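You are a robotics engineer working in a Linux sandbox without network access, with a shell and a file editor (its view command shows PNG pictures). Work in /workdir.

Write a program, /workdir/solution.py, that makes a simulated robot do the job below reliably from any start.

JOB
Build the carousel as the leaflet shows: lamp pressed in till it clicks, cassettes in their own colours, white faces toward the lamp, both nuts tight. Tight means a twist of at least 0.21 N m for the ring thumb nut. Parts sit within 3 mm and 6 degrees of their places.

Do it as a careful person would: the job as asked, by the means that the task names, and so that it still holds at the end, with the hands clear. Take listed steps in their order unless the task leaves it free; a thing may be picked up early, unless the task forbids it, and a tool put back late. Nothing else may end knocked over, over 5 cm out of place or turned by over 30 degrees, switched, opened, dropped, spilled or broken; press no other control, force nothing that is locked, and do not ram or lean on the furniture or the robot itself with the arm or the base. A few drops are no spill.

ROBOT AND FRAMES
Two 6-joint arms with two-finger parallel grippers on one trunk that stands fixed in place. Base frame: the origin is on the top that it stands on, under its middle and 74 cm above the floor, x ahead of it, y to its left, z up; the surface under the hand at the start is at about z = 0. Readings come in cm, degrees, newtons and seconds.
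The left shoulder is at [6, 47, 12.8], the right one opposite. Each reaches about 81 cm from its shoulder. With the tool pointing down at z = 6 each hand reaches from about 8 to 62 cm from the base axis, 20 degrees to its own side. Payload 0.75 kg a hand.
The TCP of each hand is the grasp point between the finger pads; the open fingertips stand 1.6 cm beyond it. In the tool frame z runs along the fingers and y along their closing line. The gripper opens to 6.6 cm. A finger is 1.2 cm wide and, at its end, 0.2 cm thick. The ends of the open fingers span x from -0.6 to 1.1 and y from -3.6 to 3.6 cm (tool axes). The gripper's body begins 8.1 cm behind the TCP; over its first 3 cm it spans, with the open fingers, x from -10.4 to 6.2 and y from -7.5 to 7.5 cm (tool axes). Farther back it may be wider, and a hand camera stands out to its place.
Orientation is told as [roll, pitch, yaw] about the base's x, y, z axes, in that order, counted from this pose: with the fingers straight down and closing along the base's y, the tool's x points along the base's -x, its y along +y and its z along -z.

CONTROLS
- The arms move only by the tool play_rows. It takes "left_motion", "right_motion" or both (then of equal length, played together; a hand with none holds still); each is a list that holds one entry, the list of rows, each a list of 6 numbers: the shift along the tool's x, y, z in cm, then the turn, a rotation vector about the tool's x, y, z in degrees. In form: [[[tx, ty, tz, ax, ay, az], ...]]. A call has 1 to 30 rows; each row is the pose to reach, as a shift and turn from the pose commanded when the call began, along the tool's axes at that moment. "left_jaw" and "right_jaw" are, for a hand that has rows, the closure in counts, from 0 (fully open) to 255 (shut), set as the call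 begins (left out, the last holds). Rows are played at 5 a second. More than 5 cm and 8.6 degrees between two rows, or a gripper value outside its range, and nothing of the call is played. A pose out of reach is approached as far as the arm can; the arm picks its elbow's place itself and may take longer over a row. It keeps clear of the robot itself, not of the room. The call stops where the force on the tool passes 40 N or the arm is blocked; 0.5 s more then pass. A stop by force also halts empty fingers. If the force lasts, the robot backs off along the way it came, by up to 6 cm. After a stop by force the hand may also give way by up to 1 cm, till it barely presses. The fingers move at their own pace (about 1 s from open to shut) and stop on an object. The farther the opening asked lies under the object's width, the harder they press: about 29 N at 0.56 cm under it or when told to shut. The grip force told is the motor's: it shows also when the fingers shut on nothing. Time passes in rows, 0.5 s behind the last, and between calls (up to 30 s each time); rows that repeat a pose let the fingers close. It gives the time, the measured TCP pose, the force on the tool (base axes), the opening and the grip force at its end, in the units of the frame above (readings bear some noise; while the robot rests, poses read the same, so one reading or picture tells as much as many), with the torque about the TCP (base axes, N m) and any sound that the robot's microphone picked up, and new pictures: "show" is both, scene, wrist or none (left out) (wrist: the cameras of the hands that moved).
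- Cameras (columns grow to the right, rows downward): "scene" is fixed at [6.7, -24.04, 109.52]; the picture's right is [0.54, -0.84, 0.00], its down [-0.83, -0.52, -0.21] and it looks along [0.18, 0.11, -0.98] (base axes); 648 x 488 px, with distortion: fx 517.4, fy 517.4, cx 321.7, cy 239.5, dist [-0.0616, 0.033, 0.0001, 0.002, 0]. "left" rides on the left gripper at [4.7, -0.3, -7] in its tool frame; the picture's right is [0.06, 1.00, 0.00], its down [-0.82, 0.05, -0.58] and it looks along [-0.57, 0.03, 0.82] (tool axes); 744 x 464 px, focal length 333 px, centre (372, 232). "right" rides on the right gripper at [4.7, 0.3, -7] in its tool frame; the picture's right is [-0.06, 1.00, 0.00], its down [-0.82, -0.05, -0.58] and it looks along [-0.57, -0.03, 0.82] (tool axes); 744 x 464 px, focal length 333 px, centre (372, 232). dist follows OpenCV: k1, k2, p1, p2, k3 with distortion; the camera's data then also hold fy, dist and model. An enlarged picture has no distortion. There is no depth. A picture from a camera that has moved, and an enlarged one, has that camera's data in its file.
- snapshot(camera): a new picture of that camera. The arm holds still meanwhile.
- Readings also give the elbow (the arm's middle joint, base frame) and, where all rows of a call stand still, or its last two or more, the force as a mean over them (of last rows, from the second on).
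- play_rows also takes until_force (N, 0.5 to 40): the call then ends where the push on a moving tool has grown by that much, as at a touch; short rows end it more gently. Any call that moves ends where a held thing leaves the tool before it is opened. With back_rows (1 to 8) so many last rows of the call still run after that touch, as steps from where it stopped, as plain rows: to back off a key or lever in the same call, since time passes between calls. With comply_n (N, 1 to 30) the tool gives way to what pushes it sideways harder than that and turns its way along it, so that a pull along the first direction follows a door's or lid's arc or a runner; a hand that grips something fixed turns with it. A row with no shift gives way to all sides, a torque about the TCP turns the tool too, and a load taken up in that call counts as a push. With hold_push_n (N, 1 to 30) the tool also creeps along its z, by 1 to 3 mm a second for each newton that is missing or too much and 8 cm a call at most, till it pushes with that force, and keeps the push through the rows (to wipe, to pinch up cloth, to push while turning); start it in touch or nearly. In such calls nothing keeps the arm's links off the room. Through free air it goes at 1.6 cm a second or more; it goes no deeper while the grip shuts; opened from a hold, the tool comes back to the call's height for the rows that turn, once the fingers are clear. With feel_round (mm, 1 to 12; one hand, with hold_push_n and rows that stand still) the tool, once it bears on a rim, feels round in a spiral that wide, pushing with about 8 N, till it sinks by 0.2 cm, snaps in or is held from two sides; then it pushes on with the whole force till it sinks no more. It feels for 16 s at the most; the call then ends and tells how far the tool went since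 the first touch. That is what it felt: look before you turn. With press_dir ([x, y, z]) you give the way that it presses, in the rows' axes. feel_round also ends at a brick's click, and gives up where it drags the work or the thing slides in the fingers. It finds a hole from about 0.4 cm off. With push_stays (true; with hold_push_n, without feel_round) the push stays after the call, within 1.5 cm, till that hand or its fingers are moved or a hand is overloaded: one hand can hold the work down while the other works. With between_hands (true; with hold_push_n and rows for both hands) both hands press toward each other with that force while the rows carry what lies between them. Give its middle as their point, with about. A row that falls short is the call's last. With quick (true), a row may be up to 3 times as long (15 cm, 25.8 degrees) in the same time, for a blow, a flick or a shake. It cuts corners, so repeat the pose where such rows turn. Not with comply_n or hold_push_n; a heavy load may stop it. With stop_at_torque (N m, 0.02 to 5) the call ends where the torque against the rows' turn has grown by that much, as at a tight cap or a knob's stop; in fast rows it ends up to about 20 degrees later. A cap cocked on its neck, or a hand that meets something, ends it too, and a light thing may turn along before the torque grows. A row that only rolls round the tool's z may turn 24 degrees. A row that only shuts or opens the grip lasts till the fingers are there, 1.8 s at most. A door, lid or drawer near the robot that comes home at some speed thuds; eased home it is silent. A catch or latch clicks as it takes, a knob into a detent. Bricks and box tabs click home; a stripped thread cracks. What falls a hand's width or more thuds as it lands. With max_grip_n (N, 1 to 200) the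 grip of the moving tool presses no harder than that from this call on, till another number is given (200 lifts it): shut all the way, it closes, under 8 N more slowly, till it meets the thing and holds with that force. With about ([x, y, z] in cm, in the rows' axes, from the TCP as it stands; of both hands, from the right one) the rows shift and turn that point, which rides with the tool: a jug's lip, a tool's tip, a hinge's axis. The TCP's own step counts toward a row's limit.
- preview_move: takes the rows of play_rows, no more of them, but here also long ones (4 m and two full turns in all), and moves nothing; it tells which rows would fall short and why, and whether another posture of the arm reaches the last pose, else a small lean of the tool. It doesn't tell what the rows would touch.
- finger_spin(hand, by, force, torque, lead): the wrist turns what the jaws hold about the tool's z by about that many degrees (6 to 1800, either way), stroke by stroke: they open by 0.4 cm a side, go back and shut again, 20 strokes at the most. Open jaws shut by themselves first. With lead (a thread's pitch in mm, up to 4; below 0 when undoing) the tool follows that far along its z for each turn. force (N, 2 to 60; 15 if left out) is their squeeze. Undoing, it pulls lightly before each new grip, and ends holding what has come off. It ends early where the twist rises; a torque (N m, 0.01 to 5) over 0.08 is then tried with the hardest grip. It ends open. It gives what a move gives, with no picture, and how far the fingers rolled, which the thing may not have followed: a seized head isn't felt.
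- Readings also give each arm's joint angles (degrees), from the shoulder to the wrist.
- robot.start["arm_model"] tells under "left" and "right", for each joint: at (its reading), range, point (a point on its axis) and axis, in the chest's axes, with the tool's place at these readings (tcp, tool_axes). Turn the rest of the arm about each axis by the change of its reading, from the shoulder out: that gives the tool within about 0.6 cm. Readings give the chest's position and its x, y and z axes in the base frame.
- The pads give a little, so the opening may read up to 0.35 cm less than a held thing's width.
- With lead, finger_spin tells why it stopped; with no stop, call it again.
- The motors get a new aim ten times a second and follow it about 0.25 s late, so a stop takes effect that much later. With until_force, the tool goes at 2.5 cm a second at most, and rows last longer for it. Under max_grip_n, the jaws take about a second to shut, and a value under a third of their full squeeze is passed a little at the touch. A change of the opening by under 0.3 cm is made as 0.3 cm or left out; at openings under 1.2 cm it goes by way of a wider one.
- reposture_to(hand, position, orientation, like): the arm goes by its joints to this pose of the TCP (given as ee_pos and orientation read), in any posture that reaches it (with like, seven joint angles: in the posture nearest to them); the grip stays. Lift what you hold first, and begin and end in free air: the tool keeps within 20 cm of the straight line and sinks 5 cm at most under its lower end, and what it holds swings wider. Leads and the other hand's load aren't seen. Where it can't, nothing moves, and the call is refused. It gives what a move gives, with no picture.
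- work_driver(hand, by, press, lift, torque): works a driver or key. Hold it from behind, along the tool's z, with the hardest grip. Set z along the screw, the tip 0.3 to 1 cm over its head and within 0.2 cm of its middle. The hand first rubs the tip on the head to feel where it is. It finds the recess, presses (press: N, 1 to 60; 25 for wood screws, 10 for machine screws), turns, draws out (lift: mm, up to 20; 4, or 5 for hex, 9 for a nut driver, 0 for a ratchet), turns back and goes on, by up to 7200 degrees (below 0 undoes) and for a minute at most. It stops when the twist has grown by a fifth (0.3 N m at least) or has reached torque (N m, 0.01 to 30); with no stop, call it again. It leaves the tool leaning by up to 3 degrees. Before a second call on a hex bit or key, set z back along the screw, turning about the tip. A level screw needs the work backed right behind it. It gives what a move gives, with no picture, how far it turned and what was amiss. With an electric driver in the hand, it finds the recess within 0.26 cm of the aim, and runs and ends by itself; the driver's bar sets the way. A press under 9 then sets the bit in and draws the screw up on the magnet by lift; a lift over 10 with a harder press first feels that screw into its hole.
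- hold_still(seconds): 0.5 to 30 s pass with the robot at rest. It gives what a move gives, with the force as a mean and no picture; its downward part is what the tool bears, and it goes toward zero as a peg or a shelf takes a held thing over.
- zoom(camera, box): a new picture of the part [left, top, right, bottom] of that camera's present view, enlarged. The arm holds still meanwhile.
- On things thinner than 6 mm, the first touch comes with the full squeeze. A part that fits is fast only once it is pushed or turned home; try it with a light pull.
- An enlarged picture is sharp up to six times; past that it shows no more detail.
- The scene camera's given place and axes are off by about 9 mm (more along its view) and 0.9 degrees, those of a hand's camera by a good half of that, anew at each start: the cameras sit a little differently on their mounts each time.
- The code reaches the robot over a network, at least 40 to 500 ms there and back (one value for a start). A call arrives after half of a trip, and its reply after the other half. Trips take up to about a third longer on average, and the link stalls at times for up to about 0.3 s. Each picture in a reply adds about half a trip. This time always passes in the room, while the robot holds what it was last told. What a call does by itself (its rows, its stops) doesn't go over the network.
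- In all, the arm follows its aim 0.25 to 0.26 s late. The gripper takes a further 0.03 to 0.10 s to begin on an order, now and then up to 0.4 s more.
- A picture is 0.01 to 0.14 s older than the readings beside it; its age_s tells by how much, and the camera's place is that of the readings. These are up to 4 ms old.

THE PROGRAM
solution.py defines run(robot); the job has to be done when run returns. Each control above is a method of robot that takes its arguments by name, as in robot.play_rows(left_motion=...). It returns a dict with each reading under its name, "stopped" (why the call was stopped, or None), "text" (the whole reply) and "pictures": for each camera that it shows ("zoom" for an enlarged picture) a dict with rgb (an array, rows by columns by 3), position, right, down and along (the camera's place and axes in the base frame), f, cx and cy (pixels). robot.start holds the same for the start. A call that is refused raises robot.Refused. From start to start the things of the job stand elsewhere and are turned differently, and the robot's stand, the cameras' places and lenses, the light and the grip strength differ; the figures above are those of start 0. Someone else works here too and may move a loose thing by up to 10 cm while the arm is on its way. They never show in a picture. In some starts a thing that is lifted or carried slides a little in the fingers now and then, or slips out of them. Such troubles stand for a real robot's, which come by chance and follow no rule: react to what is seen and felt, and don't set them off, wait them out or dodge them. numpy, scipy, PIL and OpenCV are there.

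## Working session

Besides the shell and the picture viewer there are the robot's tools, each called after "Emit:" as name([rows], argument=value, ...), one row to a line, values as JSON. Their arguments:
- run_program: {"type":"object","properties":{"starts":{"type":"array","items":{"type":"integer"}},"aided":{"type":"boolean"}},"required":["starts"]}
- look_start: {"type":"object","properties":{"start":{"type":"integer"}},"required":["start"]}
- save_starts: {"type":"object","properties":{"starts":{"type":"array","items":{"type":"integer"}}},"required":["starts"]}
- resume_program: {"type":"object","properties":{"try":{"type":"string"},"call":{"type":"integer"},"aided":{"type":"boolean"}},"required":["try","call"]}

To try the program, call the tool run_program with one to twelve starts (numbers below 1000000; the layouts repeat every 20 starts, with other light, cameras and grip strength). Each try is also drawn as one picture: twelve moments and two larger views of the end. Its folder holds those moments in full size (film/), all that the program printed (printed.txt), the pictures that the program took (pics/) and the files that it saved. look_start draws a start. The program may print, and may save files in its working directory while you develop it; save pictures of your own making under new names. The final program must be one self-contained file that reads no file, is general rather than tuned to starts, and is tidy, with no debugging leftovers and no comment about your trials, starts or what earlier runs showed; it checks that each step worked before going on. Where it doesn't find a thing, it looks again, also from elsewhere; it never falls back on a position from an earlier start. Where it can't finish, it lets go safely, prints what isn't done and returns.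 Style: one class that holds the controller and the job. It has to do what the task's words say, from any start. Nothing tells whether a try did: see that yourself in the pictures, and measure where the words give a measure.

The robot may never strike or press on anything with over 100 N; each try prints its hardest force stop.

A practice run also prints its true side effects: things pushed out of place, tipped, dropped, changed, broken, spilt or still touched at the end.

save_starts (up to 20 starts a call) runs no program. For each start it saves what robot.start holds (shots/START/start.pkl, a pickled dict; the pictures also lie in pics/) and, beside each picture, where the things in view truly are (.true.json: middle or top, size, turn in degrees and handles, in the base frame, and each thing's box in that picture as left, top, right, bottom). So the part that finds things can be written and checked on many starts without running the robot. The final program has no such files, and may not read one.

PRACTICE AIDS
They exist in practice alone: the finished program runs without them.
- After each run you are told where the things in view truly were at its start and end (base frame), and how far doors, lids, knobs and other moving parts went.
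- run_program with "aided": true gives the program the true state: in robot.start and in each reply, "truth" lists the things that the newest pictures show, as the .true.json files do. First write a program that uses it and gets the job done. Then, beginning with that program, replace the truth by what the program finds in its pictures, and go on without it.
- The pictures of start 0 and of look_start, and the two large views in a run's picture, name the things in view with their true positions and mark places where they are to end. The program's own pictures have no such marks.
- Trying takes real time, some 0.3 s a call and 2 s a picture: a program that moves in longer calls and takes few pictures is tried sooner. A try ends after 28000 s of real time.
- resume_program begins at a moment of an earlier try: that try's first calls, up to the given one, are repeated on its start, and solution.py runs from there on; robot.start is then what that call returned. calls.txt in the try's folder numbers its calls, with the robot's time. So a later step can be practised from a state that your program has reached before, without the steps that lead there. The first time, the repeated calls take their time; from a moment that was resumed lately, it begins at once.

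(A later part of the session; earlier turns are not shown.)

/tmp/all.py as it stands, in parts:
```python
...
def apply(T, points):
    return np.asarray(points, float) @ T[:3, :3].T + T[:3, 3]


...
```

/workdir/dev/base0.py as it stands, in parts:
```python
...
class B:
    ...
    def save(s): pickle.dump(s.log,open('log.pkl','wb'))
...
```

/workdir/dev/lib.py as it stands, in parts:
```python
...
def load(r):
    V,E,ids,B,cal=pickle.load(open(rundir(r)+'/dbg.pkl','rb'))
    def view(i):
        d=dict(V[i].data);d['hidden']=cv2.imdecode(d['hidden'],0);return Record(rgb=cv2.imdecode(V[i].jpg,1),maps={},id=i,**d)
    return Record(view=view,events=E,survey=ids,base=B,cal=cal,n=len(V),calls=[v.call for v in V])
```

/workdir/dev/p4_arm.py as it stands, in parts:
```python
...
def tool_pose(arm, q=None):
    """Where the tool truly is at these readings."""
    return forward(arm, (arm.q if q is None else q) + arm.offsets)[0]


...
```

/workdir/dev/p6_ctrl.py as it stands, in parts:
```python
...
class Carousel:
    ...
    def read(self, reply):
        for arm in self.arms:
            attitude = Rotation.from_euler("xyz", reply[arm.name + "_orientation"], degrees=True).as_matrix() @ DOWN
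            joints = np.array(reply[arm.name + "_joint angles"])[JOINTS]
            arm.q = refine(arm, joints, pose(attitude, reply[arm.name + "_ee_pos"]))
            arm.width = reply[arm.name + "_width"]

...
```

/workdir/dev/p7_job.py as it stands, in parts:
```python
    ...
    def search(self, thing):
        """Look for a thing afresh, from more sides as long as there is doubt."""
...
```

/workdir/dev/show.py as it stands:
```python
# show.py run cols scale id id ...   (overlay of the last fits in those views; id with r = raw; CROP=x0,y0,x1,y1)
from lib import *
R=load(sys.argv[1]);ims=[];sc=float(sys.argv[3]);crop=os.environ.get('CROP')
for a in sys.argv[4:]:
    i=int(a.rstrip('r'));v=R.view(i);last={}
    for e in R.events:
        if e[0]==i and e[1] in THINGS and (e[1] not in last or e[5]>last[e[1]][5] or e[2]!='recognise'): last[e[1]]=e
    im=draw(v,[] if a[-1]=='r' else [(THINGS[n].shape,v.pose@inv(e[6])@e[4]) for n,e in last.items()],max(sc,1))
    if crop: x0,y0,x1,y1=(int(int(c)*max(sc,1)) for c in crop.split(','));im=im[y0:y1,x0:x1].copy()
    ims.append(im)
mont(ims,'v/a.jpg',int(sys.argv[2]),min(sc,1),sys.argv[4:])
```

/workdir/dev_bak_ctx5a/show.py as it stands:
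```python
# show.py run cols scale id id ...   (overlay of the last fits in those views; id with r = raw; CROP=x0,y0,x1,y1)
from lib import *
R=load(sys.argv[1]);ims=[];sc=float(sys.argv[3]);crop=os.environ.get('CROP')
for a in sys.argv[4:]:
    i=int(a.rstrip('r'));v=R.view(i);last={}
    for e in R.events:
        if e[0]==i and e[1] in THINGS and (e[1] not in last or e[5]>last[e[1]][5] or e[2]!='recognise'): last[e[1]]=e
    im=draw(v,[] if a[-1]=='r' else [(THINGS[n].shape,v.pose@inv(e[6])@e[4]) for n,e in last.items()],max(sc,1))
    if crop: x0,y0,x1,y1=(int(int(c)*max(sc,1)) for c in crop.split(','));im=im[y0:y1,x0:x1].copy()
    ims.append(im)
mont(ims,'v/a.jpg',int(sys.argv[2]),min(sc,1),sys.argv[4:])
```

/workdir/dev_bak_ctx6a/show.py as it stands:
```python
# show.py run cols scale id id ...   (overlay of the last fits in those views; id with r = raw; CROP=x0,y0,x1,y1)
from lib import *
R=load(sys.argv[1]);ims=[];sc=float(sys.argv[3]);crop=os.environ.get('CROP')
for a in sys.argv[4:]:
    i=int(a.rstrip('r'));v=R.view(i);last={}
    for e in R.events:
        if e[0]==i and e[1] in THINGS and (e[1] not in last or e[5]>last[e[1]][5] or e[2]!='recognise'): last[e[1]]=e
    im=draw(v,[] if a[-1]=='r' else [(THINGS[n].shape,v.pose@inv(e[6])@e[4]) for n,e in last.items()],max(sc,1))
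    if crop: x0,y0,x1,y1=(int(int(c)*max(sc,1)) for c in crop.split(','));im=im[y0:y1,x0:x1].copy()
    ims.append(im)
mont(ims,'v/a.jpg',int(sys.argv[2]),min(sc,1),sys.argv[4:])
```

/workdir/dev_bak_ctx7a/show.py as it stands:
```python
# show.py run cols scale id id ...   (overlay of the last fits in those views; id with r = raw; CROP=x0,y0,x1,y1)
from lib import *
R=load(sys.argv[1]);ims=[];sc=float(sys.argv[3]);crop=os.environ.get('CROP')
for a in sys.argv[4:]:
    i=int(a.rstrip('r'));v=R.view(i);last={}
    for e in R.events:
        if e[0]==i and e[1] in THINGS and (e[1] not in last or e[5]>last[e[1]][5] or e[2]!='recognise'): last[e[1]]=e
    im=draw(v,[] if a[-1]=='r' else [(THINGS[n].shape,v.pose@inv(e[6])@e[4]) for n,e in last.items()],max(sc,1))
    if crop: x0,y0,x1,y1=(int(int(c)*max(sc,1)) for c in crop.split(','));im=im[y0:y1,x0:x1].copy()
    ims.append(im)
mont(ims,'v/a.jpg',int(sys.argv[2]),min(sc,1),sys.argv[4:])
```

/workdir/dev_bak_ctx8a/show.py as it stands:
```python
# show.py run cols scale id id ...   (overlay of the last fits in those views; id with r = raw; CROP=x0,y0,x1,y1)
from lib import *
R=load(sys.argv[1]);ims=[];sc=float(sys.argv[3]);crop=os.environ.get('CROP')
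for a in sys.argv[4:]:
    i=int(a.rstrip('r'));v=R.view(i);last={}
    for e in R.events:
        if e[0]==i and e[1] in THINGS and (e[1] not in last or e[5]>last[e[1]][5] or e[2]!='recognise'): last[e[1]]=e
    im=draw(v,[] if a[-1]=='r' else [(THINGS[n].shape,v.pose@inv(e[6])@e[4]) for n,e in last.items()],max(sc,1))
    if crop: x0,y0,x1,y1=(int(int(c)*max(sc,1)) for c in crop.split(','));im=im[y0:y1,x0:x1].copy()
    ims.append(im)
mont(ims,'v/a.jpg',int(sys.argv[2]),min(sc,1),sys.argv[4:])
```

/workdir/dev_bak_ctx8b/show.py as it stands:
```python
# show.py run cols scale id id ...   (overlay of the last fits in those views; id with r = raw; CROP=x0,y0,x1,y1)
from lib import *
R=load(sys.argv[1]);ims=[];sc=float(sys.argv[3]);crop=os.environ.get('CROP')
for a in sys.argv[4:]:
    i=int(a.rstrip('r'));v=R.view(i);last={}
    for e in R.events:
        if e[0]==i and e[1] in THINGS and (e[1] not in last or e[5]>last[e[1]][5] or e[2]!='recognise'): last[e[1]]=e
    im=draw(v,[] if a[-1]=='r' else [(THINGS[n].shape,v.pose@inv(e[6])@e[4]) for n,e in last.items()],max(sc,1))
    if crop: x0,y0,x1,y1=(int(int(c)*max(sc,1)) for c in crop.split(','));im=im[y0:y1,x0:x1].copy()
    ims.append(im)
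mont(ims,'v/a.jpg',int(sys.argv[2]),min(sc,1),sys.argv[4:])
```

Emit:
run_program(starts=[66,67,68,69,70,71,72])

```text
start 66: the program ran to its end; ended at 1020 s after 708 calls; force stops 0; side effects: none; picture: runs/051_start66/film.png
truly, at the start (base frame, cm): carousel base middle [32.0, -21.6, 7.2], turned -86.0 degrees; red strip cassette middle [33.1, 15.3, 5.5], turned 72.0 degrees; orange strip cassette middle [44.8, -51.0, 5.5], turned -90.0 degrees; yellow strip cassette middle [28.2, 9.7, 5.5], turned -123.0 degrees; green strip cassette middle [47.2, -40.8, 5.5], turned -112.0 degrees; teal strip cassette middle [44.8, -57.0, 5.5], turned -90.0 degrees; blue strip cassette middle [36.6, -2.0, 5.5], turned -78.0 degrees; purple strip cassette middle [49.2, -33.8, 5.0], turned 160.0 degrees; brown strip cassette middle [33.5, 1.9, 5.5], turned 170.0 degrees; filter sleeve middle [43.8, 13.1, 6.1], turned 173.0 degrees; carousel top ring middle [33.4, -60.7, 2.3], turned 3.0 degrees; arc lamp middle [40.9, -1.4, 5.7], turned -90.0 degrees; ring thumb nut middle [35.3, 6.4, 1.4], turned 110.0 degrees; ring thumb nut middle [24.9, 4.0, 1.4], turned -12.0 degrees; lamp tray middle [32.4, 4.6, 1.1], turned -90.0 degrees; light carousel leaflet middle [62.0, -21.0, 13.3], turned -90.0 degrees
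truly, at the end (base frame, cm): carousel base middle [32.0, -21.6, 7.2], turned -86.0 degrees; red strip cassette middle [27.2, -15.8, 7.0], turned 40.0 degrees; orange strip cassette middle [24.7, -19.8, 7.0], turned 75.0 degrees; yellow strip cassette middle [24.9, -24.4, 7.0], turned 112.0 degrees; green strip cassette middle [27.9, -28.1, 7.0], turned 148.0 degrees; teal strip cassette middle [36.9, -27.4, 7.0], turned -140.0 degrees; blue strip cassette middle [39.4, -23.5, 7.0], turned -104.0 degrees; purple strip cassette middle [39.1, -18.9, 7.0], turned -68.0 degrees; brown strip cassette middle [36.1, -15.2, 7.0], turned -33.0 degrees; filter sleeve middle [32.0, -21.7, 7.6], turned 117.0 degrees; carousel top ring middle [32.1, -21.7, 13.4], turned 93.0 degrees; arc lamp middle [32.0, -21.6, 7.2], turned -86.0 degrees; ring thumb nut middle [31.6, -14.1, 13.8], turned 71.0 degrees; ring thumb nut middle [32.5, -29.2, 13.8], turned -76.0 degrees; ring tray middle [35.0, -48.0, 1.1], turned -90.0 degrees; teal test t-shirt middle [50.0, 35.6, 2.8], its own corners (two of the hem, then the upper outer ends) [[56.3, 33.8, 0.2], [53.4, 42.5, 0.2], [50.4, 45.2, 0.1], [54.4, 27.4, 0.1]], the middle of its top edge [40.0, 37.7, 0.2], 20% lying open
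The carousel is built.

start 67: the program ran to its end; ended at 1303 s after 813 calls; force stops 0; side effects: none; picture: runs/051_start67/film.png
truly, at the start (base frame, cm): carousel base middle [22.3, -20.5, 7.2], turned -10.0 degrees; red strip cassette middle [36.8, -2.6, 5.5], turned 95.0 degrees; orange strip cassette middle [44.8, -51.0, 5.5], turned -90.0 degrees; yellow strip cassette middle [28.9, 16.4, 5.5], turned 173.0 degrees; green strip cassette middle [44.8, -39.0, 5.5], turned -90.0 degrees; teal strip cassette middle [44.8, -57.0, 5.5], turned -90.0 degrees; blue strip cassette middle [38.7, 15.9, 5.5], turned 141.0 degrees; purple strip cassette middle [44.8, -45.0, 5.5], turned -90.0 degrees; brown strip cassette middle [23.7, 16.4, 5.5], turned -85.0 degrees; filter sleeve middle [39.8, 6.6, 6.1], turned -163.0 degrees; carousel top ring middle [33.5, -44.8, 2.2], turned 87.0 degrees; arc lamp middle [43.5, 0.0, 5.7], turned -90.0 degrees; ring thumb nut middle [29.9, -2.5, 1.4], turned -172.0 degrees; ring thumb nut middle [22.8, 6.2, 1.4], turned -13.0 degrees; lamp tray middle [35.0, 6.0, 1.1], turned -90.0 degrees; light carousel leaflet middle [61.2, -18.6, 13.3], turned -90.0 degrees
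truly, at the end (base frame, cm): carousel base middle [22.3, -20.5, 7.2], turned -10.0 degrees; red strip cassette middle [15.5, -23.8, 7.0], turned 116.0 degrees; orange strip cassette middle [18.8, -27.3, 7.0], turned 152.0 degrees; yellow strip cassette middle [23.4, -28.1, 7.0], turned -172.0 degrees; green strip cassette middle [27.6, -25.9, 7.0], turned -136.0 degrees; teal strip cassette middle [29.2, -17.1, 7.0], turned -64.0 degrees; blue strip cassette middle [26.0, -13.8, 7.0], turned -28.0 degrees; purple strip cassette middle [21.2, -13.0, 7.0], turned 8.0 degrees; brown strip cassette middle [17.0, -15.1, 7.0], turned 44.0 degrees; filter sleeve middle [22.3, -20.5, 7.6], turned 156.0 degrees; carousel top ring middle [22.4, -20.5, 13.4], turned 170.0 degrees; arc lamp middle [22.3, -20.5, 7.2], turned -69.0 degrees; ring thumb nut middle [29.8, -21.8, 13.8], turned -155.0 degrees; ring thumb nut middle [14.9, -19.2, 13.8], turned 79.0 degrees; ring tray middle [35.0, -48.0, 1.1], turned -90.0 degrees; teal test t-shirt middle [50.0, 35.6, 2.8], its own corners (two of the hem, then the upper outer ends) [[56.3, 33.8, 0.2], [53.4, 42.5, 0.2], [50.4, 45.2, 0.1], [54.4, 27.4, 0.1]], the middle of its top edge [40.0, 37.7, 0.2], 20% lying open
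The carousel is built.

start 68: the program ran to its end; ended at 957 s after 679 calls; force stops 0; side effects: none; picture: runs/051_start68/film.png
truly, at the start (base frame, cm): carousel base middle [31.8, -21.1, 7.2], turned -92.0 degrees; red strip cassette middle [24.5, 15.6, 5.5], turned 64.0 degrees; orange strip cassette middle [44.8, -51.0, 5.5], turned -90.0 degrees; yellow strip cassette middle [34.9, 16.7, 5.5], turned -47.0 degrees; green strip cassette middle [44.8, -39.0, 5.5], turned -90.0 degrees; teal strip cassette middle [44.8, -57.0, 5.5], turned -90.0 degrees; blue strip cassette middle [39.2, -3.0, 5.5], turned 179.0 degrees; purple strip cassette middle [44.8, -45.0, 5.5], turned -90.0 degrees; brown strip cassette middle [27.7, -4.4, 5.5], turned 42.0 degrees; filter sleeve middle [23.7, 7.5, 6.1], turned 79.0 degrees; carousel top ring middle [32.3, -56.5, 2.5], turned -91.0 degrees; arc lamp middle [43.5, 0.0, 5.7], turned -90.0 degrees; ring thumb nut middle [39.1, 1.0, 1.4], turned -73.0 degrees; ring thumb nut middle [36.3, 9.5, 1.4], turned -104.0 degrees; lamp tray middle [35.0, 6.0, 1.1], turned -90.0 degrees; light carousel leaflet middle [61.6, -20.3, 13.3], turned -88.0 degrees
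truly, at the end (base frame, cm): carousel base middle [31.8, -21.1, 7.2], turned -92.0 degrees; red strip cassette middle [27.5, -14.9, 7.0], turned 35.0 degrees; orange strip cassette middle [24.6, -18.5, 7.0], turned 71.0 degrees; yellow strip cassette middle [24.4, -23.3, 7.0], turned 106.0 degrees; green strip cassette middle [27.1, -27.1, 7.0], turned 142.0 degrees; blue strip cassette middle [38.9, -23.7, 7.0], turned -110.0 degrees; purple strip cassette middle [39.0, -19.0, 7.0], turned -74.0 degrees; brown strip cassette middle [36.4, -15.0, 7.0], turned -38.0 degrees; filter sleeve middle [31.8, -21.1, 7.6], turned 47.0 degrees; carousel top ring middle [31.7, -21.1, 13.4], turned -92.0 degrees; arc lamp middle [31.8, -21.1, 7.2], turned -92.0 degrees; ring thumb nut middle [32.0, -13.5, 13.8], turned -148.0 degrees; ring thumb nut middle [31.5, -28.7, 13.8], turned 148.0 degrees; ring tray middle [35.0, -48.0, 1.1], turned -90.0 degrees; teal test t-shirt middle [50.0, 35.6, 2.8], its own corners (two of the hem, then the upper outer ends) [[56.3, 33.8, 0.2], [53.4, 42.5, 0.2], [50.4, 45.2, 0.1], [54.4, 27.4, 0.1]], the middle of its top edge [40.0, 37.7, 0.2], 20% lying open; black coupling middle [51.5, -47.3, 0.9], turned 148.0 degrees
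The carousel is built.

start 69: the program ran to its end; ended at 974 s after 699 calls; force stops 0; side effects: none; picture: runs/051_start69/film.png
truly, at the start (base frame, cm): carousel base middle [30.4, -21.2, 7.2], turned -91.0 degrees; red strip cassette middle [47.8, 12.4, 5.5], turned -68.0 degrees; orange strip cassette middle [47.4, -58.2, 5.5], turned 87.0 degrees; yellow strip cassette middle [36.4, 15.6, 5.5], turned -33.0 degrees; green strip cassette middle [47.8, -45.7, 5.5], turned 81.0 degrees; teal strip cassette middle [47.4, -50.4, 5.5], turned -110.0 degrees; blue strip cassette middle [31.1, 17.2, 5.5], turned -107.0 degrees; purple strip cassette middle [47.4, -41.9, 5.5], turned -176.0 degrees; brown strip cassette middle [37.3, 6.7, 5.5], turned 65.0 degrees; filter sleeve middle [42.3, 16.1, 6.1], turned 18.0 degrees; carousel top ring middle [32.0, -43.9, 2.4], turned -80.0 degrees; arc lamp middle [44.4, 0.5, 5.7], turned -90.0 degrees; ring thumb nut middle [25.7, -0.9, 1.4], turned 33.0 degrees; ring thumb nut middle [26.5, 6.1, 1.4], turned 111.0 degrees; lamp tray middle [35.9, 6.5, 1.1], turned -90.0 degrees; teal test t-shirt middle [50.0, 35.6, 2.8], its own corners (two of the hem, then the upper outer ends) [[56.3, 33.8, 0.2], [53.4, 42.5, 0.2], [50.4, 45.2, 0.1], [54.4, 27.4, 0.1]], the middle of its top edge [40.0, 37.7, 0.2], 20% lying open
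truly, at the end (base frame, cm): carousel base middle [30.4, -21.2, 7.2], turned -91.0 degrees; red strip cassette middle [26.1, -15.1, 7.0], turned 35.0 degrees; orange strip cassette middle [23.2, -18.8, 7.0], turned 71.0 degrees; yellow strip cassette middle [23.1, -23.4, 7.0], turned 107.0 degrees; green strip cassette middle [25.9, -27.4, 7.0], turned 143.0 degrees; teal strip cassette middle [34.8, -27.4, 7.0], turned -145.0 degrees; blue strip cassette middle [37.6, -23.7, 7.0], turned -109.0 degrees; purple strip cassette middle [37.7, -19.0, 7.0], turned -73.0 degrees; brown strip cassette middle [35.0, -15.1, 7.0], turned -37.0 degrees; filter sleeve middle [30.4, -21.2, 7.6], turned -45.0 degrees; carousel top ring middle [30.4, -21.2, 13.4], turned -91.0 degrees; arc lamp middle [30.4, -21.2, 7.2], turned -90.0 degrees; ring thumb nut middle [30.3, -28.8, 13.8], turned -19.0 degrees; ring thumb nut middle [30.6, -13.6, 13.8], turned 67.0 degrees; ring tray middle [35.0, -48.0, 1.1], turned -90.0 degrees; teal test t-shirt middle [50.0, 35.6, 2.8], its own corners (two of the hem, then the upper outer ends) [[56.3, 33.8, 0.2], [53.4, 42.5, 0.2], [50.4, 45.2, 0.1], [54.4, 27.4, 0.1]], the middle of its top edge [40.0, 37.7, 0.2], 20% lying open
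The carousel is built.

start 70: the program ran to its end; ended at 1137 s after 732 calls; force stops 0; side effects: none; picture: runs/051_start70/film.png
truly, at the start (base frame, cm): carousel base middle [29.6, -20.5, 7.2], turned -99.0 degrees; red strip cassette middle [37.7, 0.6, 5.5], turned -60.0 degrees; orange strip cassette middle [44.8, -51.0, 5.5], turned -90.0 degrees; yellow strip cassette middle [47.0, 16.4, 5.5], turned -97.0 degrees; green strip cassette middle [44.8, -39.0, 5.5], turned -90.0 degrees; teal strip cassette middle [44.8, -57.0, 5.5], turned -90.0 degrees; blue strip cassette middle [25.7, -2.3, 5.5], turned -171.0 degrees; purple strip cassette middle [44.8, -45.0, 5.5], turned -90.0 degrees; brown strip cassette middle [29.5, 4.9, 5.5], turned 30.0 degrees; filter sleeve middle [38.4, 8.4, 6.1], turned -138.0 degrees; carousel top ring middle [30.9, -51.8, 2.3], turned -62.0 degrees; arc lamp middle [43.9, 0.0, 5.7], turned -92.0 degrees; ring thumb nut middle [26.3, 9.8, 1.4], turned 73.0 degrees; ring thumb nut middle [26.0, 16.2, 1.4], turned 71.0 degrees; lamp tray middle [35.5, 6.2, 1.1], turned -92.0 degrees; light carousel leaflet middle [62.1, -18.6, 13.3], turned -88.0 degrees
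truly, at the end (base frame, cm): carousel base middle [29.6, -20.5, 7.2], turned -99.0 degrees; red strip cassette middle [26.2, -13.8, 7.0], turned 27.0 degrees; orange strip cassette middle [22.8, -17.1, 7.0], turned 63.0 degrees; yellow strip cassette middle [22.1, -21.8, 7.0], turned 99.0 degrees; green strip cassette middle [24.2, -26.0, 7.0], turned 135.0 degrees; teal strip cassette middle [33.0, -27.3, 7.0], turned -153.0 degrees; blue strip cassette middle [36.3, -24.0, 7.0], turned -117.0 degrees; purple strip cassette middle [37.2, -19.3, 7.0], turned -81.0 degrees; brown strip cassette middle [35.0, -15.2, 7.0], turned -45.0 degrees; filter sleeve middle [29.5, -20.6, 7.6], turned 168.0 degrees; carousel top ring middle [29.6, -20.6, 13.4], turned -99.0 degrees; arc lamp middle [29.6, -20.5, 7.2], turned -86.0 degrees; ring thumb nut middle [28.4, -28.1, 13.8], turned 30.0 degrees; ring thumb nut middle [30.8, -13.0, 13.8], turned 44.0 degrees; ring tray middle [35.0, -48.0, 1.1], turned -90.0 degrees; teal test t-shirt middle [50.0, 35.6, 2.8], its own corners (two of the hem, then the upper outer ends) [[56.3, 33.8, 0.2], [53.4, 42.5, 0.2], [50.4, 45.2, 0.1], [54.4, 27.4, 0.1]], the middle of its top edge [40.0, 37.7, 0.2], 20% lying open
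The carousel is built.

start 71: the program ran to its end; ended at 1314 s after 748 calls; force stops 0; side effects: none; picture: runs/051_start71/film.png
truly, at the start (base frame, cm): carousel base middle [27.4, -21.0, 7.2], turned 94.0 degrees; red strip cassette middle [36.7, 4.5, 5.5], turned 112.0 degrees; orange strip cassette middle [44.8, -51.0, 5.5], turned -90.0 degrees; yellow strip cassette middle [29.6, 15.3, 5.5], turned 82.0 degrees; green strip cassette middle [47.7, -40.6, 5.5], turned -93.0 degrees; teal strip cassette middle [46.2, -59.7, 5.5], turned 6.0 degrees; blue strip cassette middle [24.1, 8.8, 5.5], turned -111.0 degrees; purple strip cassette middle [44.8, -45.0, 5.5], turned -90.0 degrees; brown strip cassette middle [26.1, 18.1, 5.5], turned 114.0 degrees; filter sleeve middle [36.7, 16.6, 6.1], turned -174.0 degrees; carousel top ring middle [32.3, -46.3, 2.5], turned -100.0 degrees; arc lamp middle [40.9, 1.0, 5.7], turned -96.0 degrees; ring thumb nut middle [23.5, 13.9, 1.4], turned -96.0 degrees; ring thumb nut middle [37.8, 9.9, 1.4], turned -150.0 degrees; lamp tray middle [33.1, 7.8, 1.1], turned -96.0 degrees; light carousel leaflet middle [60.8, -20.9, 13.3], turned -90.0 degrees
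truly, at the end (base frame, cm): carousel base middle [27.4, -21.1, 7.2], turned 93.0 degrees; red strip cassette middle [32.2, -27.0, 7.0], turned -141.0 degrees; orange strip cassette middle [34.7, -23.1, 7.0], turned -105.0 degrees; yellow strip cassette middle [34.5, -18.3, 7.0], turned -68.0 degrees; green strip cassette middle [31.4, -14.7, 7.0], turned -33.0 degrees; teal strip cassette middle [22.5, -15.3, 7.0], turned 39.0 degrees; blue strip cassette middle [20.0, -19.1, 7.0], turned 75.0 degrees; purple strip cassette middle [20.2, -23.8, 7.0], turned 111.0 degrees; brown strip cassette middle [23.2, -27.5, 7.0], turned 147.0 degrees; filter sleeve middle [27.4, -21.1, 7.6], turned 129.0 degrees; carousel top ring middle [27.5, -21.1, 13.4], turned -87.0 degrees; arc lamp middle [27.4, -21.1, 7.2], turned -105.0 degrees; ring thumb nut middle [27.8, -28.7, 13.8], turned -160.0 degrees; ring thumb nut middle [27.0, -13.5, 13.8], turned 126.0 degrees; ring tray middle [35.0, -48.0, 1.1], turned -90.0 degrees; teal test t-shirt middle [50.0, 35.6, 2.8], its own corners (two of the hem, then the upper outer ends) [[56.3, 33.8, 0.2], [53.4, 42.5, 0.2], [50.4, 45.2, 0.1], [54.4, 27.4, 0.1]], the middle of its top edge [40.0, 37.7, 0.2], 20% lying open
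The carousel is built.

start 72: the program ran to its end; ended at 1185 s after 747 calls; force stops 0; side effects: none; picture: runs/051_start72/film.png
truly, at the start (base frame, cm): carousel base middle [34.9, -21.5, 7.2], turned 77.0 degrees; red strip cassette middle [36.4, 7.5, 5.5], turned -173.0 degrees; orange strip cassette middle [26.9, -41.5, 5.5], turned -19.0 degrees; yellow strip cassette middle [38.8, 16.8, 5.5], turned 78.0 degrees; green strip cassette middle [44.8, -39.0, 5.5], turned -90.0 degrees; teal strip cassette middle [44.8, -57.0, 5.5], turned -90.0 degrees; blue strip cassette middle [31.9, 15.4, 5.5], turned -94.0 degrees; purple strip cassette middle [44.8, -45.0, 5.5], turned -90.0 degrees; brown strip cassette middle [37.7, -6.0, 5.5], turned 179.0 degrees; filter sleeve middle [37.4, 0.9, 6.1], turned -5.0 degrees; carousel top ring middle [30.8, -59.4, 2.4], turned 67.0 degrees; arc lamp middle [41.8, -0.3, 5.7], turned -94.0 degrees; ring thumb nut middle [25.5, 18.0, 1.4], turned -141.0 degrees; ring thumb nut middle [26.3, 12.3, 1.4], turned -28.0 degrees; lamp tray middle [33.7, 6.2, 1.1], turned -94.0 degrees; teal test t-shirt middle [50.0, 35.6, 2.8], its own corners (two of the hem, then the upper outer ends) [[56.3, 33.8, 0.2], [53.4, 42.5, 0.2], [50.4, 45.2, 0.1], [54.4, 27.4, 0.1]], the middle of its top edge [40.0, 37.7, 0.2], 20% lying open
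truly, at the end (base frame, cm): carousel base middle [34.9, -21.5, 7.2], turned 77.0 degrees; red strip cassette middle [37.8, -28.5, 7.0], turned -157.0 degrees; orange strip cassette middle [41.4, -25.4, 7.0], turned -121.0 degrees; yellow strip cassette middle [42.4, -20.8, 7.0], turned -85.0 degrees; green strip cassette middle [40.7, -16.5, 7.0], turned -49.0 degrees; teal strip cassette middle [31.9, -14.5, 7.0], turned 23.0 degrees; blue strip cassette middle [28.4, -17.7, 7.0], turned 59.0 degrees; purple strip cassette middle [27.4, -22.2, 7.0], turned 95.0 degrees; brown strip cassette middle [29.1, -26.5, 7.0], turned 131.0 degrees; filter sleeve middle [34.9, -21.5, 7.6], turned -39.0 degrees; carousel top ring middle [34.8, -21.5, 13.4], turned 77.0 degrees; arc lamp middle [34.9, -21.5, 7.2], turned -45.0 degrees; ring thumb nut middle [36.6, -14.1, 13.8], turned 170.0 degrees; ring thumb nut middle [33.2, -28.9, 13.8], turned -149.0 degrees; ring tray middle [35.0, -48.0, 1.1], turned -90.0 degrees; teal test t-shirt middle [50.0, 35.6, 2.8], its own corners (two of the hem, then the upper outer ends) [[56.3, 33.8, 0.2], [53.4, 42.5, 0.2], [50.4, 45.2, 0.1], [54.4, 27.4, 0.1]], the middle of its top edge [40.0, 37.7, 0.2], 20% lying open
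The carousel is built.
```

```bash
cd /workdir && cat > tw.sh <<'E'
#!/bin/bash
for d in runs/$(printf %03d $1)*; do echo -n "${d##*_}: "; grep "STEP\|TWIST\|insert .* nut" $d/log.txt | awk '{ if ($3=="STEP") printf "%s ", $4; else if ($3=="TWIST") printf "[T%s] ", $4; else printf "| " }'; echo; done
E
chmod +x tw.sh; ./tw.sh 51; python3 an.py 51 | cut -c1-130 | head -60
```

```text
start66: [T0.28] 0.20 0.34 0.33 0.29 0.29 0.28 0.09 0.17 0.16 0.26 0.24 0.29 | [T0.28] 0.20 0.31 0.34 0.30 0.09 0.14 0.15 0.21 0.20 0.21 0.29 0.38 | 
start67: [T0.28] 0.17 0.32 0.35 0.43 | [T0.28] 0.17 0.31 0.31 0.25 0.27 0.07 0.08 0.10 0.14 0.25 0.26 0.37 | 
start68: [T0.28] 0.19 0.39 | [T0.28] 0.22 0.33 0.41 | 
start69: [T0.28] 0.18 0.41 | [T0.28] 0.25 0.37 | 
start70: [T0.28] 0.21 0.39 | [T0.28] 0.17 0.33 0.39 | 
start71: [T0.28] 0.19 0.38 | [T0.28] 0.19 0.38 | 
start72: [T0.28] 0.14 0.40 | [T0.28] 0.20 0.30 0.36 0.41 | 
== 051_start66  708 1019.9 real 662.38 MB 332 0
== 051_start67  813 1302.9 real 790.81 MB 324 12
   324 fit inspect v65 yellow 0.00 [0.3 0.1 -0.0 0.1 -0.1 5.1]
   324 fit inspect v65 yellow 0.00 [0.2 0.1 -0.2 2.6 -2.2 2.6]
   326 fit inspect v66 yellow 0.02 [-0.3 -2.5 -0.2 -0.0 -1.1 -14.7]
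   326 fit inspect v66 yellow 0.77 [0.6 -1.7 -4.5 6.4 -12.1 -166.5]
   328 fit inspect v67 yellow 0.19 [-0.7 -0.8 -0.2 -10.1 -21.5 -151.5]
   328 inspect yellow False
   345 search yellow None
   347 fit inspect v75 yellow 0.70 [0.4 10.3 0.2 -0.5 1.3 -178.8]
   515 fit see_load v103 filter sleeve 0.75 [0.0 0.3 -0.5 1.6 -0.1 0.0]
   575 fit see_load v111 top ring 0.72 [-0.0 0.0 -0.7 -0.2 0.1 0.6]
   585 fit see_base v113 base 0.43 [-0.0 -0.0 0.0 -0.1 -0.0 0.0]
   707 bring_over second nut False
== 051_start68  679 957.3 real 615.65 MB 329 1
   276 fit see_load v60 yellow 0.88 [0.0 0.2 -0.8 1.8 0.1 -0.0]
== 051_start69  699 974.1 real 629.63 MB 331 2
   85 fit inspect v25 brown 0.56 [1.0 -2.0 -0.3 -10.5 -5.0 -2.8]
   369 fit see_load v72 orange 0.84 [0.0 0.1 -0.5 -0.4 -0.1 -0.5]
== 051_start70  732 1137.2 real 713.67 MB 341 2
   48 locate second nut False [26.12 15.78 0.53] -0.59 0.15
   83 fit inspect v25 brown 0.33 [-0.7 -2.5 -0.5 -12.1 3.5 -2.5]
== 051_start71  748 1314.1 real 772.71 MB 332 1
   49 locate second nut False [22.67 14.09 0.55] 47.29 0.15
== 051_start72  747 1185.3 real 720.73 MB 329 7
   512 fit take v99 first nut 0.06 [0.0 -0.0 0.0 0.0 -0.0 1.4]
   512 take right first nut False
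   515 fit inspect v100 first nut 0.00 [0.1 0.1 0.0 0.0 -0.0 0.1]
   515 fit inspect v100 first nut 0.00 [0.3 -0.1 0.2 1.2 -0.1 1.0]
   515 inspect first nut False
   533 locate first nut False [8.43 4.94 0.3 ] 0.72 0.08
   547 search first nut None
```

```bash
cd /workdir; awk '($1>=304 && $1<=352) || ($1>=696 && $1<=722)' runs/051_start67/log.txt | grep -v "grip \|settle" | cut -c1-150; echo ---; awk '$1>=495 && $1<=552' runs/051_start72/log.txt | grep -v "grip \|settle" | cut -c1-150
```

```text
 306  483.7 descend left 0.00 F [ 2.4  3.2 -2.8]
 309  487.5 take left yellow cassette True F [ 1.4  2.7 -1.2]
 309  487.5 resting_place [14.  -0.2  0. ] 0.00
 314  497.3    fit see_load v64 yellow cassette 0.87 [ 0.03 -0.02  0.02 -0.14 -0.26 -0.06]
 314  497.3    load True [-0.11  0.03  8.9 ] [179.73  -0.21   0.31] 1.10
 318  502.4    < play_rows stopped in row 1 (left hand): FORCE; 
 320  505.1 set_down left None F [-0.1  0.6  0.8]
 324  514.1    fit inspect v65 yellow cassette 0.00 [ 0.27  0.05 -0.03  0.13 -0.06  5.09]
 324  514.1    fit inspect v65 yellow cassette 0.00 [ 0.2   0.08 -0.2   2.65 -2.22  2.56]
 326  516.6    fit inspect v66 yellow cassette 0.02 [ -0.33  -2.48  -0.2   -0.04  -1.05 -14.71]
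 326  516.6    fit inspect v66 yellow cassette 0.77 [   0.63   -1.7    -4.5     6.37  -12.11 -166.47]
 326  516.6    facing inspect v66 yellow cassette 0.00
 328  519.6    fit inspect v67 yellow cassette 0.19 [  -0.72   -0.85   -0.2   -10.11  -21.49 -151.49]
 328  519.6 inspect yellow cassette False
 345  549.1 locate yellow cassette True [ 13.67 -11.68   1.31] -41.49 89.32 TUMBLED
 345  549.1 search yellow cassette None F [4.1 0.2 1.9]
 347  560.7    fit inspect v75 yellow cassette 0.70 [   0.42   10.31    0.25   -0.45    1.32 -178.76]
 347  560.7    facing inspect v75 yellow cassette 0.29
 350  570.9    fit inspect v76 yellow cassette 0.81 [-0.05 -0.14  0.04 -0.33  0.04  0.  ]
 350  570.9    facing inspect v76 yellow cassette 0.88
 350  570.9 inspect yellow cassette right
 350  570.9 plan yellow cassette right False 26.72 grasp [0.8 0.  6.2] tilt 89.83
 698 1116.9    fit see_load v131 second nut 0.64 [ 0.05  0.1  -0.2  -0.11 -1.42 -0.41]
 698 1116.9    load True [-0.36  0.01  1.99] [ -80.95 -160.68   -1.63] 2.97
 698 1116.9 resting_place [12.2  3.4  0. ] 0.00
 701 1121.7    fit see_load v132 second nut 0.62 [-0.02  0.03 -0.04  0.07  0.79  0.1 ]
 701 1121.7    load True [-0.39  0.02  2.03] [ 80.93 160.31   0.67] 2.97
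 705 1127.1    < play_rows stopped in row 4 (right hand): FORCE; 
 707 1129.8 set_down right None F [-1.6 -0.4 -5.3]
 707 1129.8 bring_over second nut False F [-1.6 -0.4 -5.3]
 710 1133.3    fit inspect v133 second nut 0.64 [-0.09 -0.11  0.52  0.33 -0.1  -0.2 ]
 710 1133.3 inspect second nut right
 710 1133.3 plan second nut right True 0.14 grasp [0.   0.   2.05] tilt 0.00
 713 1137.3    fit take v134 second nut 0.58 [ 0.06  0.08 -0.31  0.13 -0.23 -0.19]
 718 1143.6 descend right 0.00 F [-0.2  3.6  3.8]
 721 1147.3 take right second nut True F [ 0.2 -1.2 -5.6]
---
 499  750.0    fit see_load v97 first nut 0.56 [-0.01  0.02 -0.19  1.87 -0.18 -0.2 ]
 499  750.0    load True [ 0.03 -0.01  2.22] [-126.16 -126.77    2.23] 3.02
 503  755.4    < play_rows stopped in row 3 (left hand): FORCE; 
 505  758.0 set_down left None F [ 0.4 -0.6 -0.1]
 509  768.3    fit inspect v98 first nut 0.51 [ 0.07  0.01  0.29  0.25 -0.04 -1.29]
 509  768.3    fit inspect v98 first nut 0.48 [-0.    0.03  0.25  3.95 -0.14  0.26]
 509  768.3 inspect first nut right
 509  768.3 plan first nut right True 0.09 grasp [0.   0.   2.05] tilt 0.00
 512  771.8    fit take v99 first nut 0.06 [ 0.02 -0.    0.01  0.02 -0.01  1.42]
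 512  771.8 take right first nut False F [1.5 1.9 3.7]
 515  776.3    fit inspect v100 first nut 0.00 [ 0.05  0.06  0.    0.01 -0.    0.09]
 515  776.3    fit inspect v100 first nut 0.00 [ 0.28 -0.07  0.17  1.18 -0.08  1.  ]
 515  776.3 inspect first nut False
 533  807.3 locate first nut False [8.43 4.94 0.3 ] 0.72 0.08 
 547  835.3 locate first nut True [8.41 5.33 0.46] 0.51 0.08 
 547  835.3 search first nut None F [3.2 0.1 1.6]
 550  842.0    fit inspect v114 first nut 0.56 [ 0.07 -0.13  0.25  0.21 -0.03 -0.14]
 550  842.0    fit inspect v114 first nut 0.58 [ 0.01  0.03  0.14  1.55 -2.7  70.65]
 550  842.0 inspect first nut right
 550  842.0 plan first nut right True 0.15 grasp [0.   0.   2.05] tilt 0.00
```

```bash
cd /workdir && sed -n 70,128p dev/p6_ctrl.py; grep -n "TRACE" dev/dbg.py; grep -h -B2 "set_down" runs/05[01]*/log.txt runs/047*/log.txt | grep -o "stopped in row [0-9]* (.* hand)" | sort | uniq -c; grep -h "set_down" runs/05[01]*/log.txt runs/047*/log.txt | wc -l; ls runs/051_start67 | head -40 | tr '\n' ' '; sed -n '316,322p' runs/051_start67/calls.txt | cut -c1-250
```

```text
    def move(self, arm, T, pace=3.0, pivot=(0, 0, 0), **options):
        """Move the tool to T so that its pivot goes in a straight line, `pace` cm a row."""
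        start, path = tool_pose(arm) @ shift(*pivot), [arm.q]
        step = gap(within_reach(arm, T, pivot, 1.1) @ shift(*pivot), start)
        count = int(max(2, np.ceil(norm(step[:3]) / pace), np.ceil(norm(step[3:]) / 6)))
        for share in np.linspace(0, 1, count + 1)[1:]:
            between = nudge(start, step * share) @ shift(*-np.array(pivot))
            q = solve(arm, within_reach(arm, between, pivot, 1.4), path[-1])
            if q is not None:
                path.append(q)
        if q is None:
            raise Trouble(f"the {arm.name} arm can't reach {T[:3, 3].round()}")
        return self.follow(arm, path[1:], **options)

    def swing(self, arm, T, **options):
        """Move the tool to T by its joints, at an evenly changing height and clear of the fixtures."""
        goal, start = solve(arm, T), tool_pose(arm)
        if goal is None:
            raise Trouble(f"the {arm.name} arm can't reach {T[:3, 3].round()}")
        path, count = [], int(max(2, np.abs(goal - arm.q).max() / 7.5, norm(gap(T, start)[:3]) / 3.5))
        for share in np.linspace(0, 1, count + 1)[1:]:
            q = arm.q + (goal - arm.q) * share
            between = tool_pose(arm, q)
            between[2, 3] = max(between[2, 3], start[2, 3] + (T[2, 3] - start[2, 3]) * share)
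            clear = solve(arm, kept_clear(arm, between), q)
            path.append(q if clear is None else clear)
        return self.follow(arm, path, **options)

    def settle(self, arm, T, point=(0, 0, 0), within=0.07, tries=4):
        """Step down to T until a point that rides with the tool lies where T puts it; False if the arm was stopped.

        Coming from above leaves the joints' friction set for going on straight down.
        """
        for _ in range(tries):
            if not all(self.move(arm, shift(z=height) @ T, pivot=point) for height in (0.5, 0.25, 0)):
                return False
            miss = gap(T @ shift(*point), tool_pose(arm) @ shift(*point))
            if norm(miss[:2]) < within and (norm(miss[3:]) < 8 * within or stretch(arm, T) > 1):
                break
        return True

    def descend(self, arm, T, pace, newtons):
        """Go down to T, on past the joints' friction but not past an obstacle; how far above T the tool stays."""
        newtons += 2.5 * np.clip(stretch(arm, T) + 6.5, 0, 5)
        above = tool_pose(arm)[2, 3] - T[2, 3] + 0.5
        while not self.move(arm, T, pace, until_force=newtons):
            before, above = above, tool_pose(arm)[2, 3] - T[2, 3]
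            if above > before - 0.2 or above < 0.3:
                return above
        return 0.0

    def push(self, arm, newtons, point):
        """Press straight down for a moment through a point in the tool's frame, then ease off."""
        relaxed = arm.q + slack(arm, arm.q)[0]
        beyond = strain(arm, [0, 0, -newtons], point)
        self.play(arm, spaced(arm, [arm.aim] + [relaxed + beyond * share for share in (0.25, 0.5, 0.7, 0.85, 1, 1, 1)]))
        self.play(arm, spaced(arm, [arm.aim] + [arm.q + slack(arm, arm.q)[0] + beyond * share for share in (0.5, 0)]))

75:TRACE = []
83:    r = _play(s, arm, *a, **k); TRACE.append((CLOCK[0], arm.name, r, arm.aim.copy(), arm.q.copy(), arm.force.copy(), np.array(s.reply[arm.name + '_torque']))); return r
109:    pickle.dump((TRACE, [Record(**{**a.__dict__, 'load': None}) for a in job.arms]), open('trace.pkl', 'wb'))
      3 stopped in row 1 (left hand)
     10 stopped in row 2 (left hand)
     30 stopped in row 3 (left hand)
      1 stopped in row 3 (right hand)
     14 stopped in row 4 (left hand)
      1 stopped in row 4 (right hand)
     16 stopped in row 5 (left hand)
      1 stopped in row 5 (right hand)
     15 stopped in row 6 (left hand)
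      1 stopped in row 6 (right hand)
     15 stopped in row 7 (left hand)
      1 stopped in row 7 (right hand)
108
calls.txt ck_139.pkl ck_172.pkl ck_228.pkl ck_266.pkl ck_296.pkl ck_431.pkl ck_465.pkl ck_49.pkl ck_497.pkl ck_555.pkl ck_585.pkl ck_682.pkl ck_81.pkl dbg.pkl film film.png log.txt pics printed.txt solution.py trace.pkl 316 499.9 s play_rows
317 501.1 s play_rows
318 502.4 s play_rows
319 503.6 s play_rows
320 505.1 s play_rows
321 506.2 s play_rows
322 510.2 s play_rows
```

```bash
cd /workdir && rm -f v/a.jpg; python3 dev/show.py 51_67 2 0.8 64 65 66 67 2>&1 | tail -3
```

```text
(no output)
```

```bash
cd /workdir && cat > dev/t_setdown.py <<'E'
import sys, glob, re, pickle, numpy as np
exec(''.join(open(f).read() for f in sorted(glob.glob('/workdir/dev/p[1-7]_*.py'))))
import types; m = types.ModuleType('solution'); m.Record = Record; sys.modules['solution'] = m
class U(pickle.Unpickler):
    def find_class(s, mod, name): return Record if name == 'Record' else super().find_class(mod, name)
rows = []
for run in sys.argv[1:]:
  for d in sorted(glob.glob('/workdir/runs/%03d_*' % int(run))):
    TR, arms = U(open(d + '/trace.pkl', 'rb')).load(); arms = {a.name: a for a in arms}
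    L = open(d + '/log.txt').read().split('\n')
    for i, l in enumerate(L):
        mm = re.search(r'set_down (left|right)', l)
        if not mm: continue
        call = int(l.split()[0]); arm = arms[mm.group(1)]
        ld = [x for x in L[max(0, i - 8):i] if 'load True' in x]; fl = [x for x in L[max(0, i - 9):i] if 'fit see_load' in x]
        if not ld: continue
        g = np.array(re.findall(r'\[(.*?)\]', ld[-1])[0].split(), float)
        st = [x for x in L[max(0, i - 4):i] if 'stopped in row' in x]
        row = int(re.search(r'row (\d+)', st[-1]).group(1)) if st else 0
        z = {c: apply(tool_pose(arm, q), g)[2] for c, n, r, aim, q, F, T in TR if call - 4 <= c <= call - 1 and n == arm.name}
        rows.append((z.get(call - 2, 9), z.get(call - 3, 9), row, d[-11:], call, fl[-1].split()[5] if fl else '', mm.group(1)))
rows.sort(reverse=True)
for r in rows[:22]: print('%.2f from %.2f row %d %s %d %s %s' % r)
print(len(rows), np.percentile([r[0] for r in rows], [0, 10, 50, 90]).round(2))
E
python3 dev/t_setdown.py 47 50 51
```

```text
1.41 from 2.21 row 7 051_start67 371 yellow right
0.91 from 1.26 row 5 050_start59 376 orange right
0.84 from 0.89 row 1 051_start67 320 yellow left
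0.57 from 0.59 row 2 047_start58 171 blue left
0.55 from 0.68 row 3 051_start71 546 first left
0.54 from 0.51 row 2 050_start61 165 blue left
0.53 from 0.54 row 1 050_start64 375 red left
0.50 from 0.51 row 2 050_start63 436 filter left
0.47 from 0.61 row 2 051_start69 106 brown left
0.46 from 0.56 row 3 047_start57 494 first left
0.44 from 0.62 row 3 050_start65 192 blue left
0.44 from 0.63 row 3 047_start52 164 blue left
0.43 from 0.61 row 3 047_start52 288 yellow left
0.43 from 0.47 row 4 047_start54 188 blue left
0.42 from 0.61 row 3 051_start68 590 second left
0.40 from 0.53 row 3 050_start62 259 yellow left
0.38 from 0.40 row 2 047_start58 357 red left
0.38 from 0.59 row 3 051_start71 197 blue left
0.36 from 0.49 row 3 051_start67 196 blue left
0.35 from 0.45 row 3 050_start64 604 second left
0.34 from 0.51 row 3 051_start72 657 second left
0.32 from 0.74 row 3 050_start60 536 first left
106 [-0.21 -0.06  0.17  0.44]
```

View /workdir/v/a.jpg

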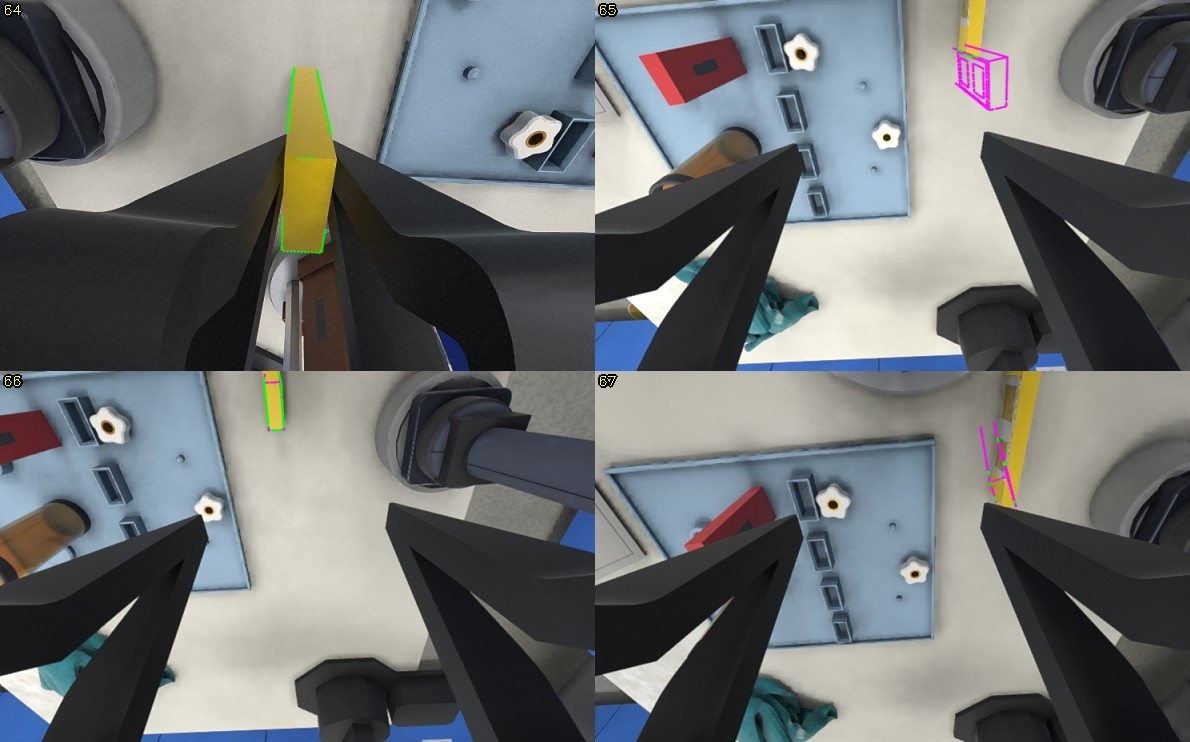

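```bash
cd /workdir && cat > solution.py <<'E'
import numpy as np
from PIL import Image
def run(robot):
    out = []
    def snap():
        out.append(robot.snapshot(camera='left')['pictures']['left']['rgb'][::2, ::2])
    z = [[0.0] * 6]
    snap()
    r = robot.play_rows(left_motion=[z], left_jaw=170, max_grip_n=200); snap()
    robot.hold_still(seconds=1); snap()
    for k in range(3):
        robot.play_rows(left_motion=[[[0, 0, -1.2, 0, 0, 0]]]); snap()
    Image.fromarray(np.vstack([np.hstack(out[:3]), np.hstack(out[3:])])).save('seq.jpg')
E
```

```text
(no output)
```

Emit:
resume_program(try="runs/051_start67", call=318)

```text
start 67: the program ran to its end; ended at 510 s after 11 calls; force stops 0; side effects: none; picture: runs/052_start67/film.png
truly, at the start (base frame, cm): carousel base middle [22.3, -20.5, 7.2], turned -10.0 degrees; red strip cassette middle [36.8, -2.6, 5.5], turned 95.0 degrees; orange strip cassette middle [44.8, -51.0, 5.5], turned -90.0 degrees; yellow strip cassette middle [28.9, 16.4, 5.5], turned 173.0 degrees; green strip cassette middle [44.8, -39.0, 5.5], turned -90.0 degrees; teal strip cassette middle [44.8, -57.0, 5.5], turned -90.0 degrees; blue strip cassette middle [38.7, 15.9, 5.5], turned 141.0 degrees; purple strip cassette middle [44.8, -45.0, 5.5], turned -90.0 degrees; brown strip cassette middle [23.7, 16.4, 5.5], turned -85.0 degrees; filter sleeve middle [39.8, 6.6, 6.1], turned -163.0 degrees; carousel top ring middle [33.5, -44.8, 2.2], turned 87.0 degrees; arc lamp middle [43.5, 0.0, 5.7], turned -90.0 degrees; ring thumb nut middle [29.9, -2.5, 1.4], turned -172.0 degrees; ring thumb nut middle [22.8, 6.2, 1.4], turned -13.0 degrees; lamp tray middle [35.0, 6.0, 1.1], turned -90.0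 degrees; light carousel leaflet middle [61.2, -18.6, 13.3], turned -90.0 degrees
truly, at the end (base frame, cm): carousel base middle [22.3, -20.5, 7.2], turned -10.0 degrees; red strip cassette middle [36.8, -2.6, 5.5], turned 95.0 degrees; orange strip cassette middle [44.8, -51.0, 5.5], turned -90.0 degrees; yellow strip cassette middle [14.5, -7.0, 1.6], turned -90.0 degrees; green strip cassette middle [27.6, -25.9, 7.0], turned -136.0 degrees; teal strip cassette middle [29.2, -17.1, 7.0], turned -64.0 degrees; blue strip cassette middle [26.0, -13.8, 7.0], turned -28.0 degrees; purple strip cassette middle [21.2, -13.0, 7.0], turned 8.0 degrees; brown strip cassette middle [17.0, -15.1, 7.0], turned 44.0 degrees; filter sleeve middle [39.8, 6.6, 6.1], turned -163.0 degrees; carousel top ring middle [33.5, -44.8, 2.2], turned 87.0 degrees; arc lamp middle [22.3, -20.5, 7.2], turned -69.0 degrees; ring thumb nut middle [29.9, -2.5, 1.4], turned -172.0 degrees; ring thumb nut middle [22.8, 6.2, 1.4], turned -13.0 degrees; lamp tray middle [35.0, 6.0, 1.1], turned -90.0 degrees; ring tray middle [35.0, -48.0, 1.1], turned -90.0 degrees
```

View /workdir/runs/052_start67/seq.jpg

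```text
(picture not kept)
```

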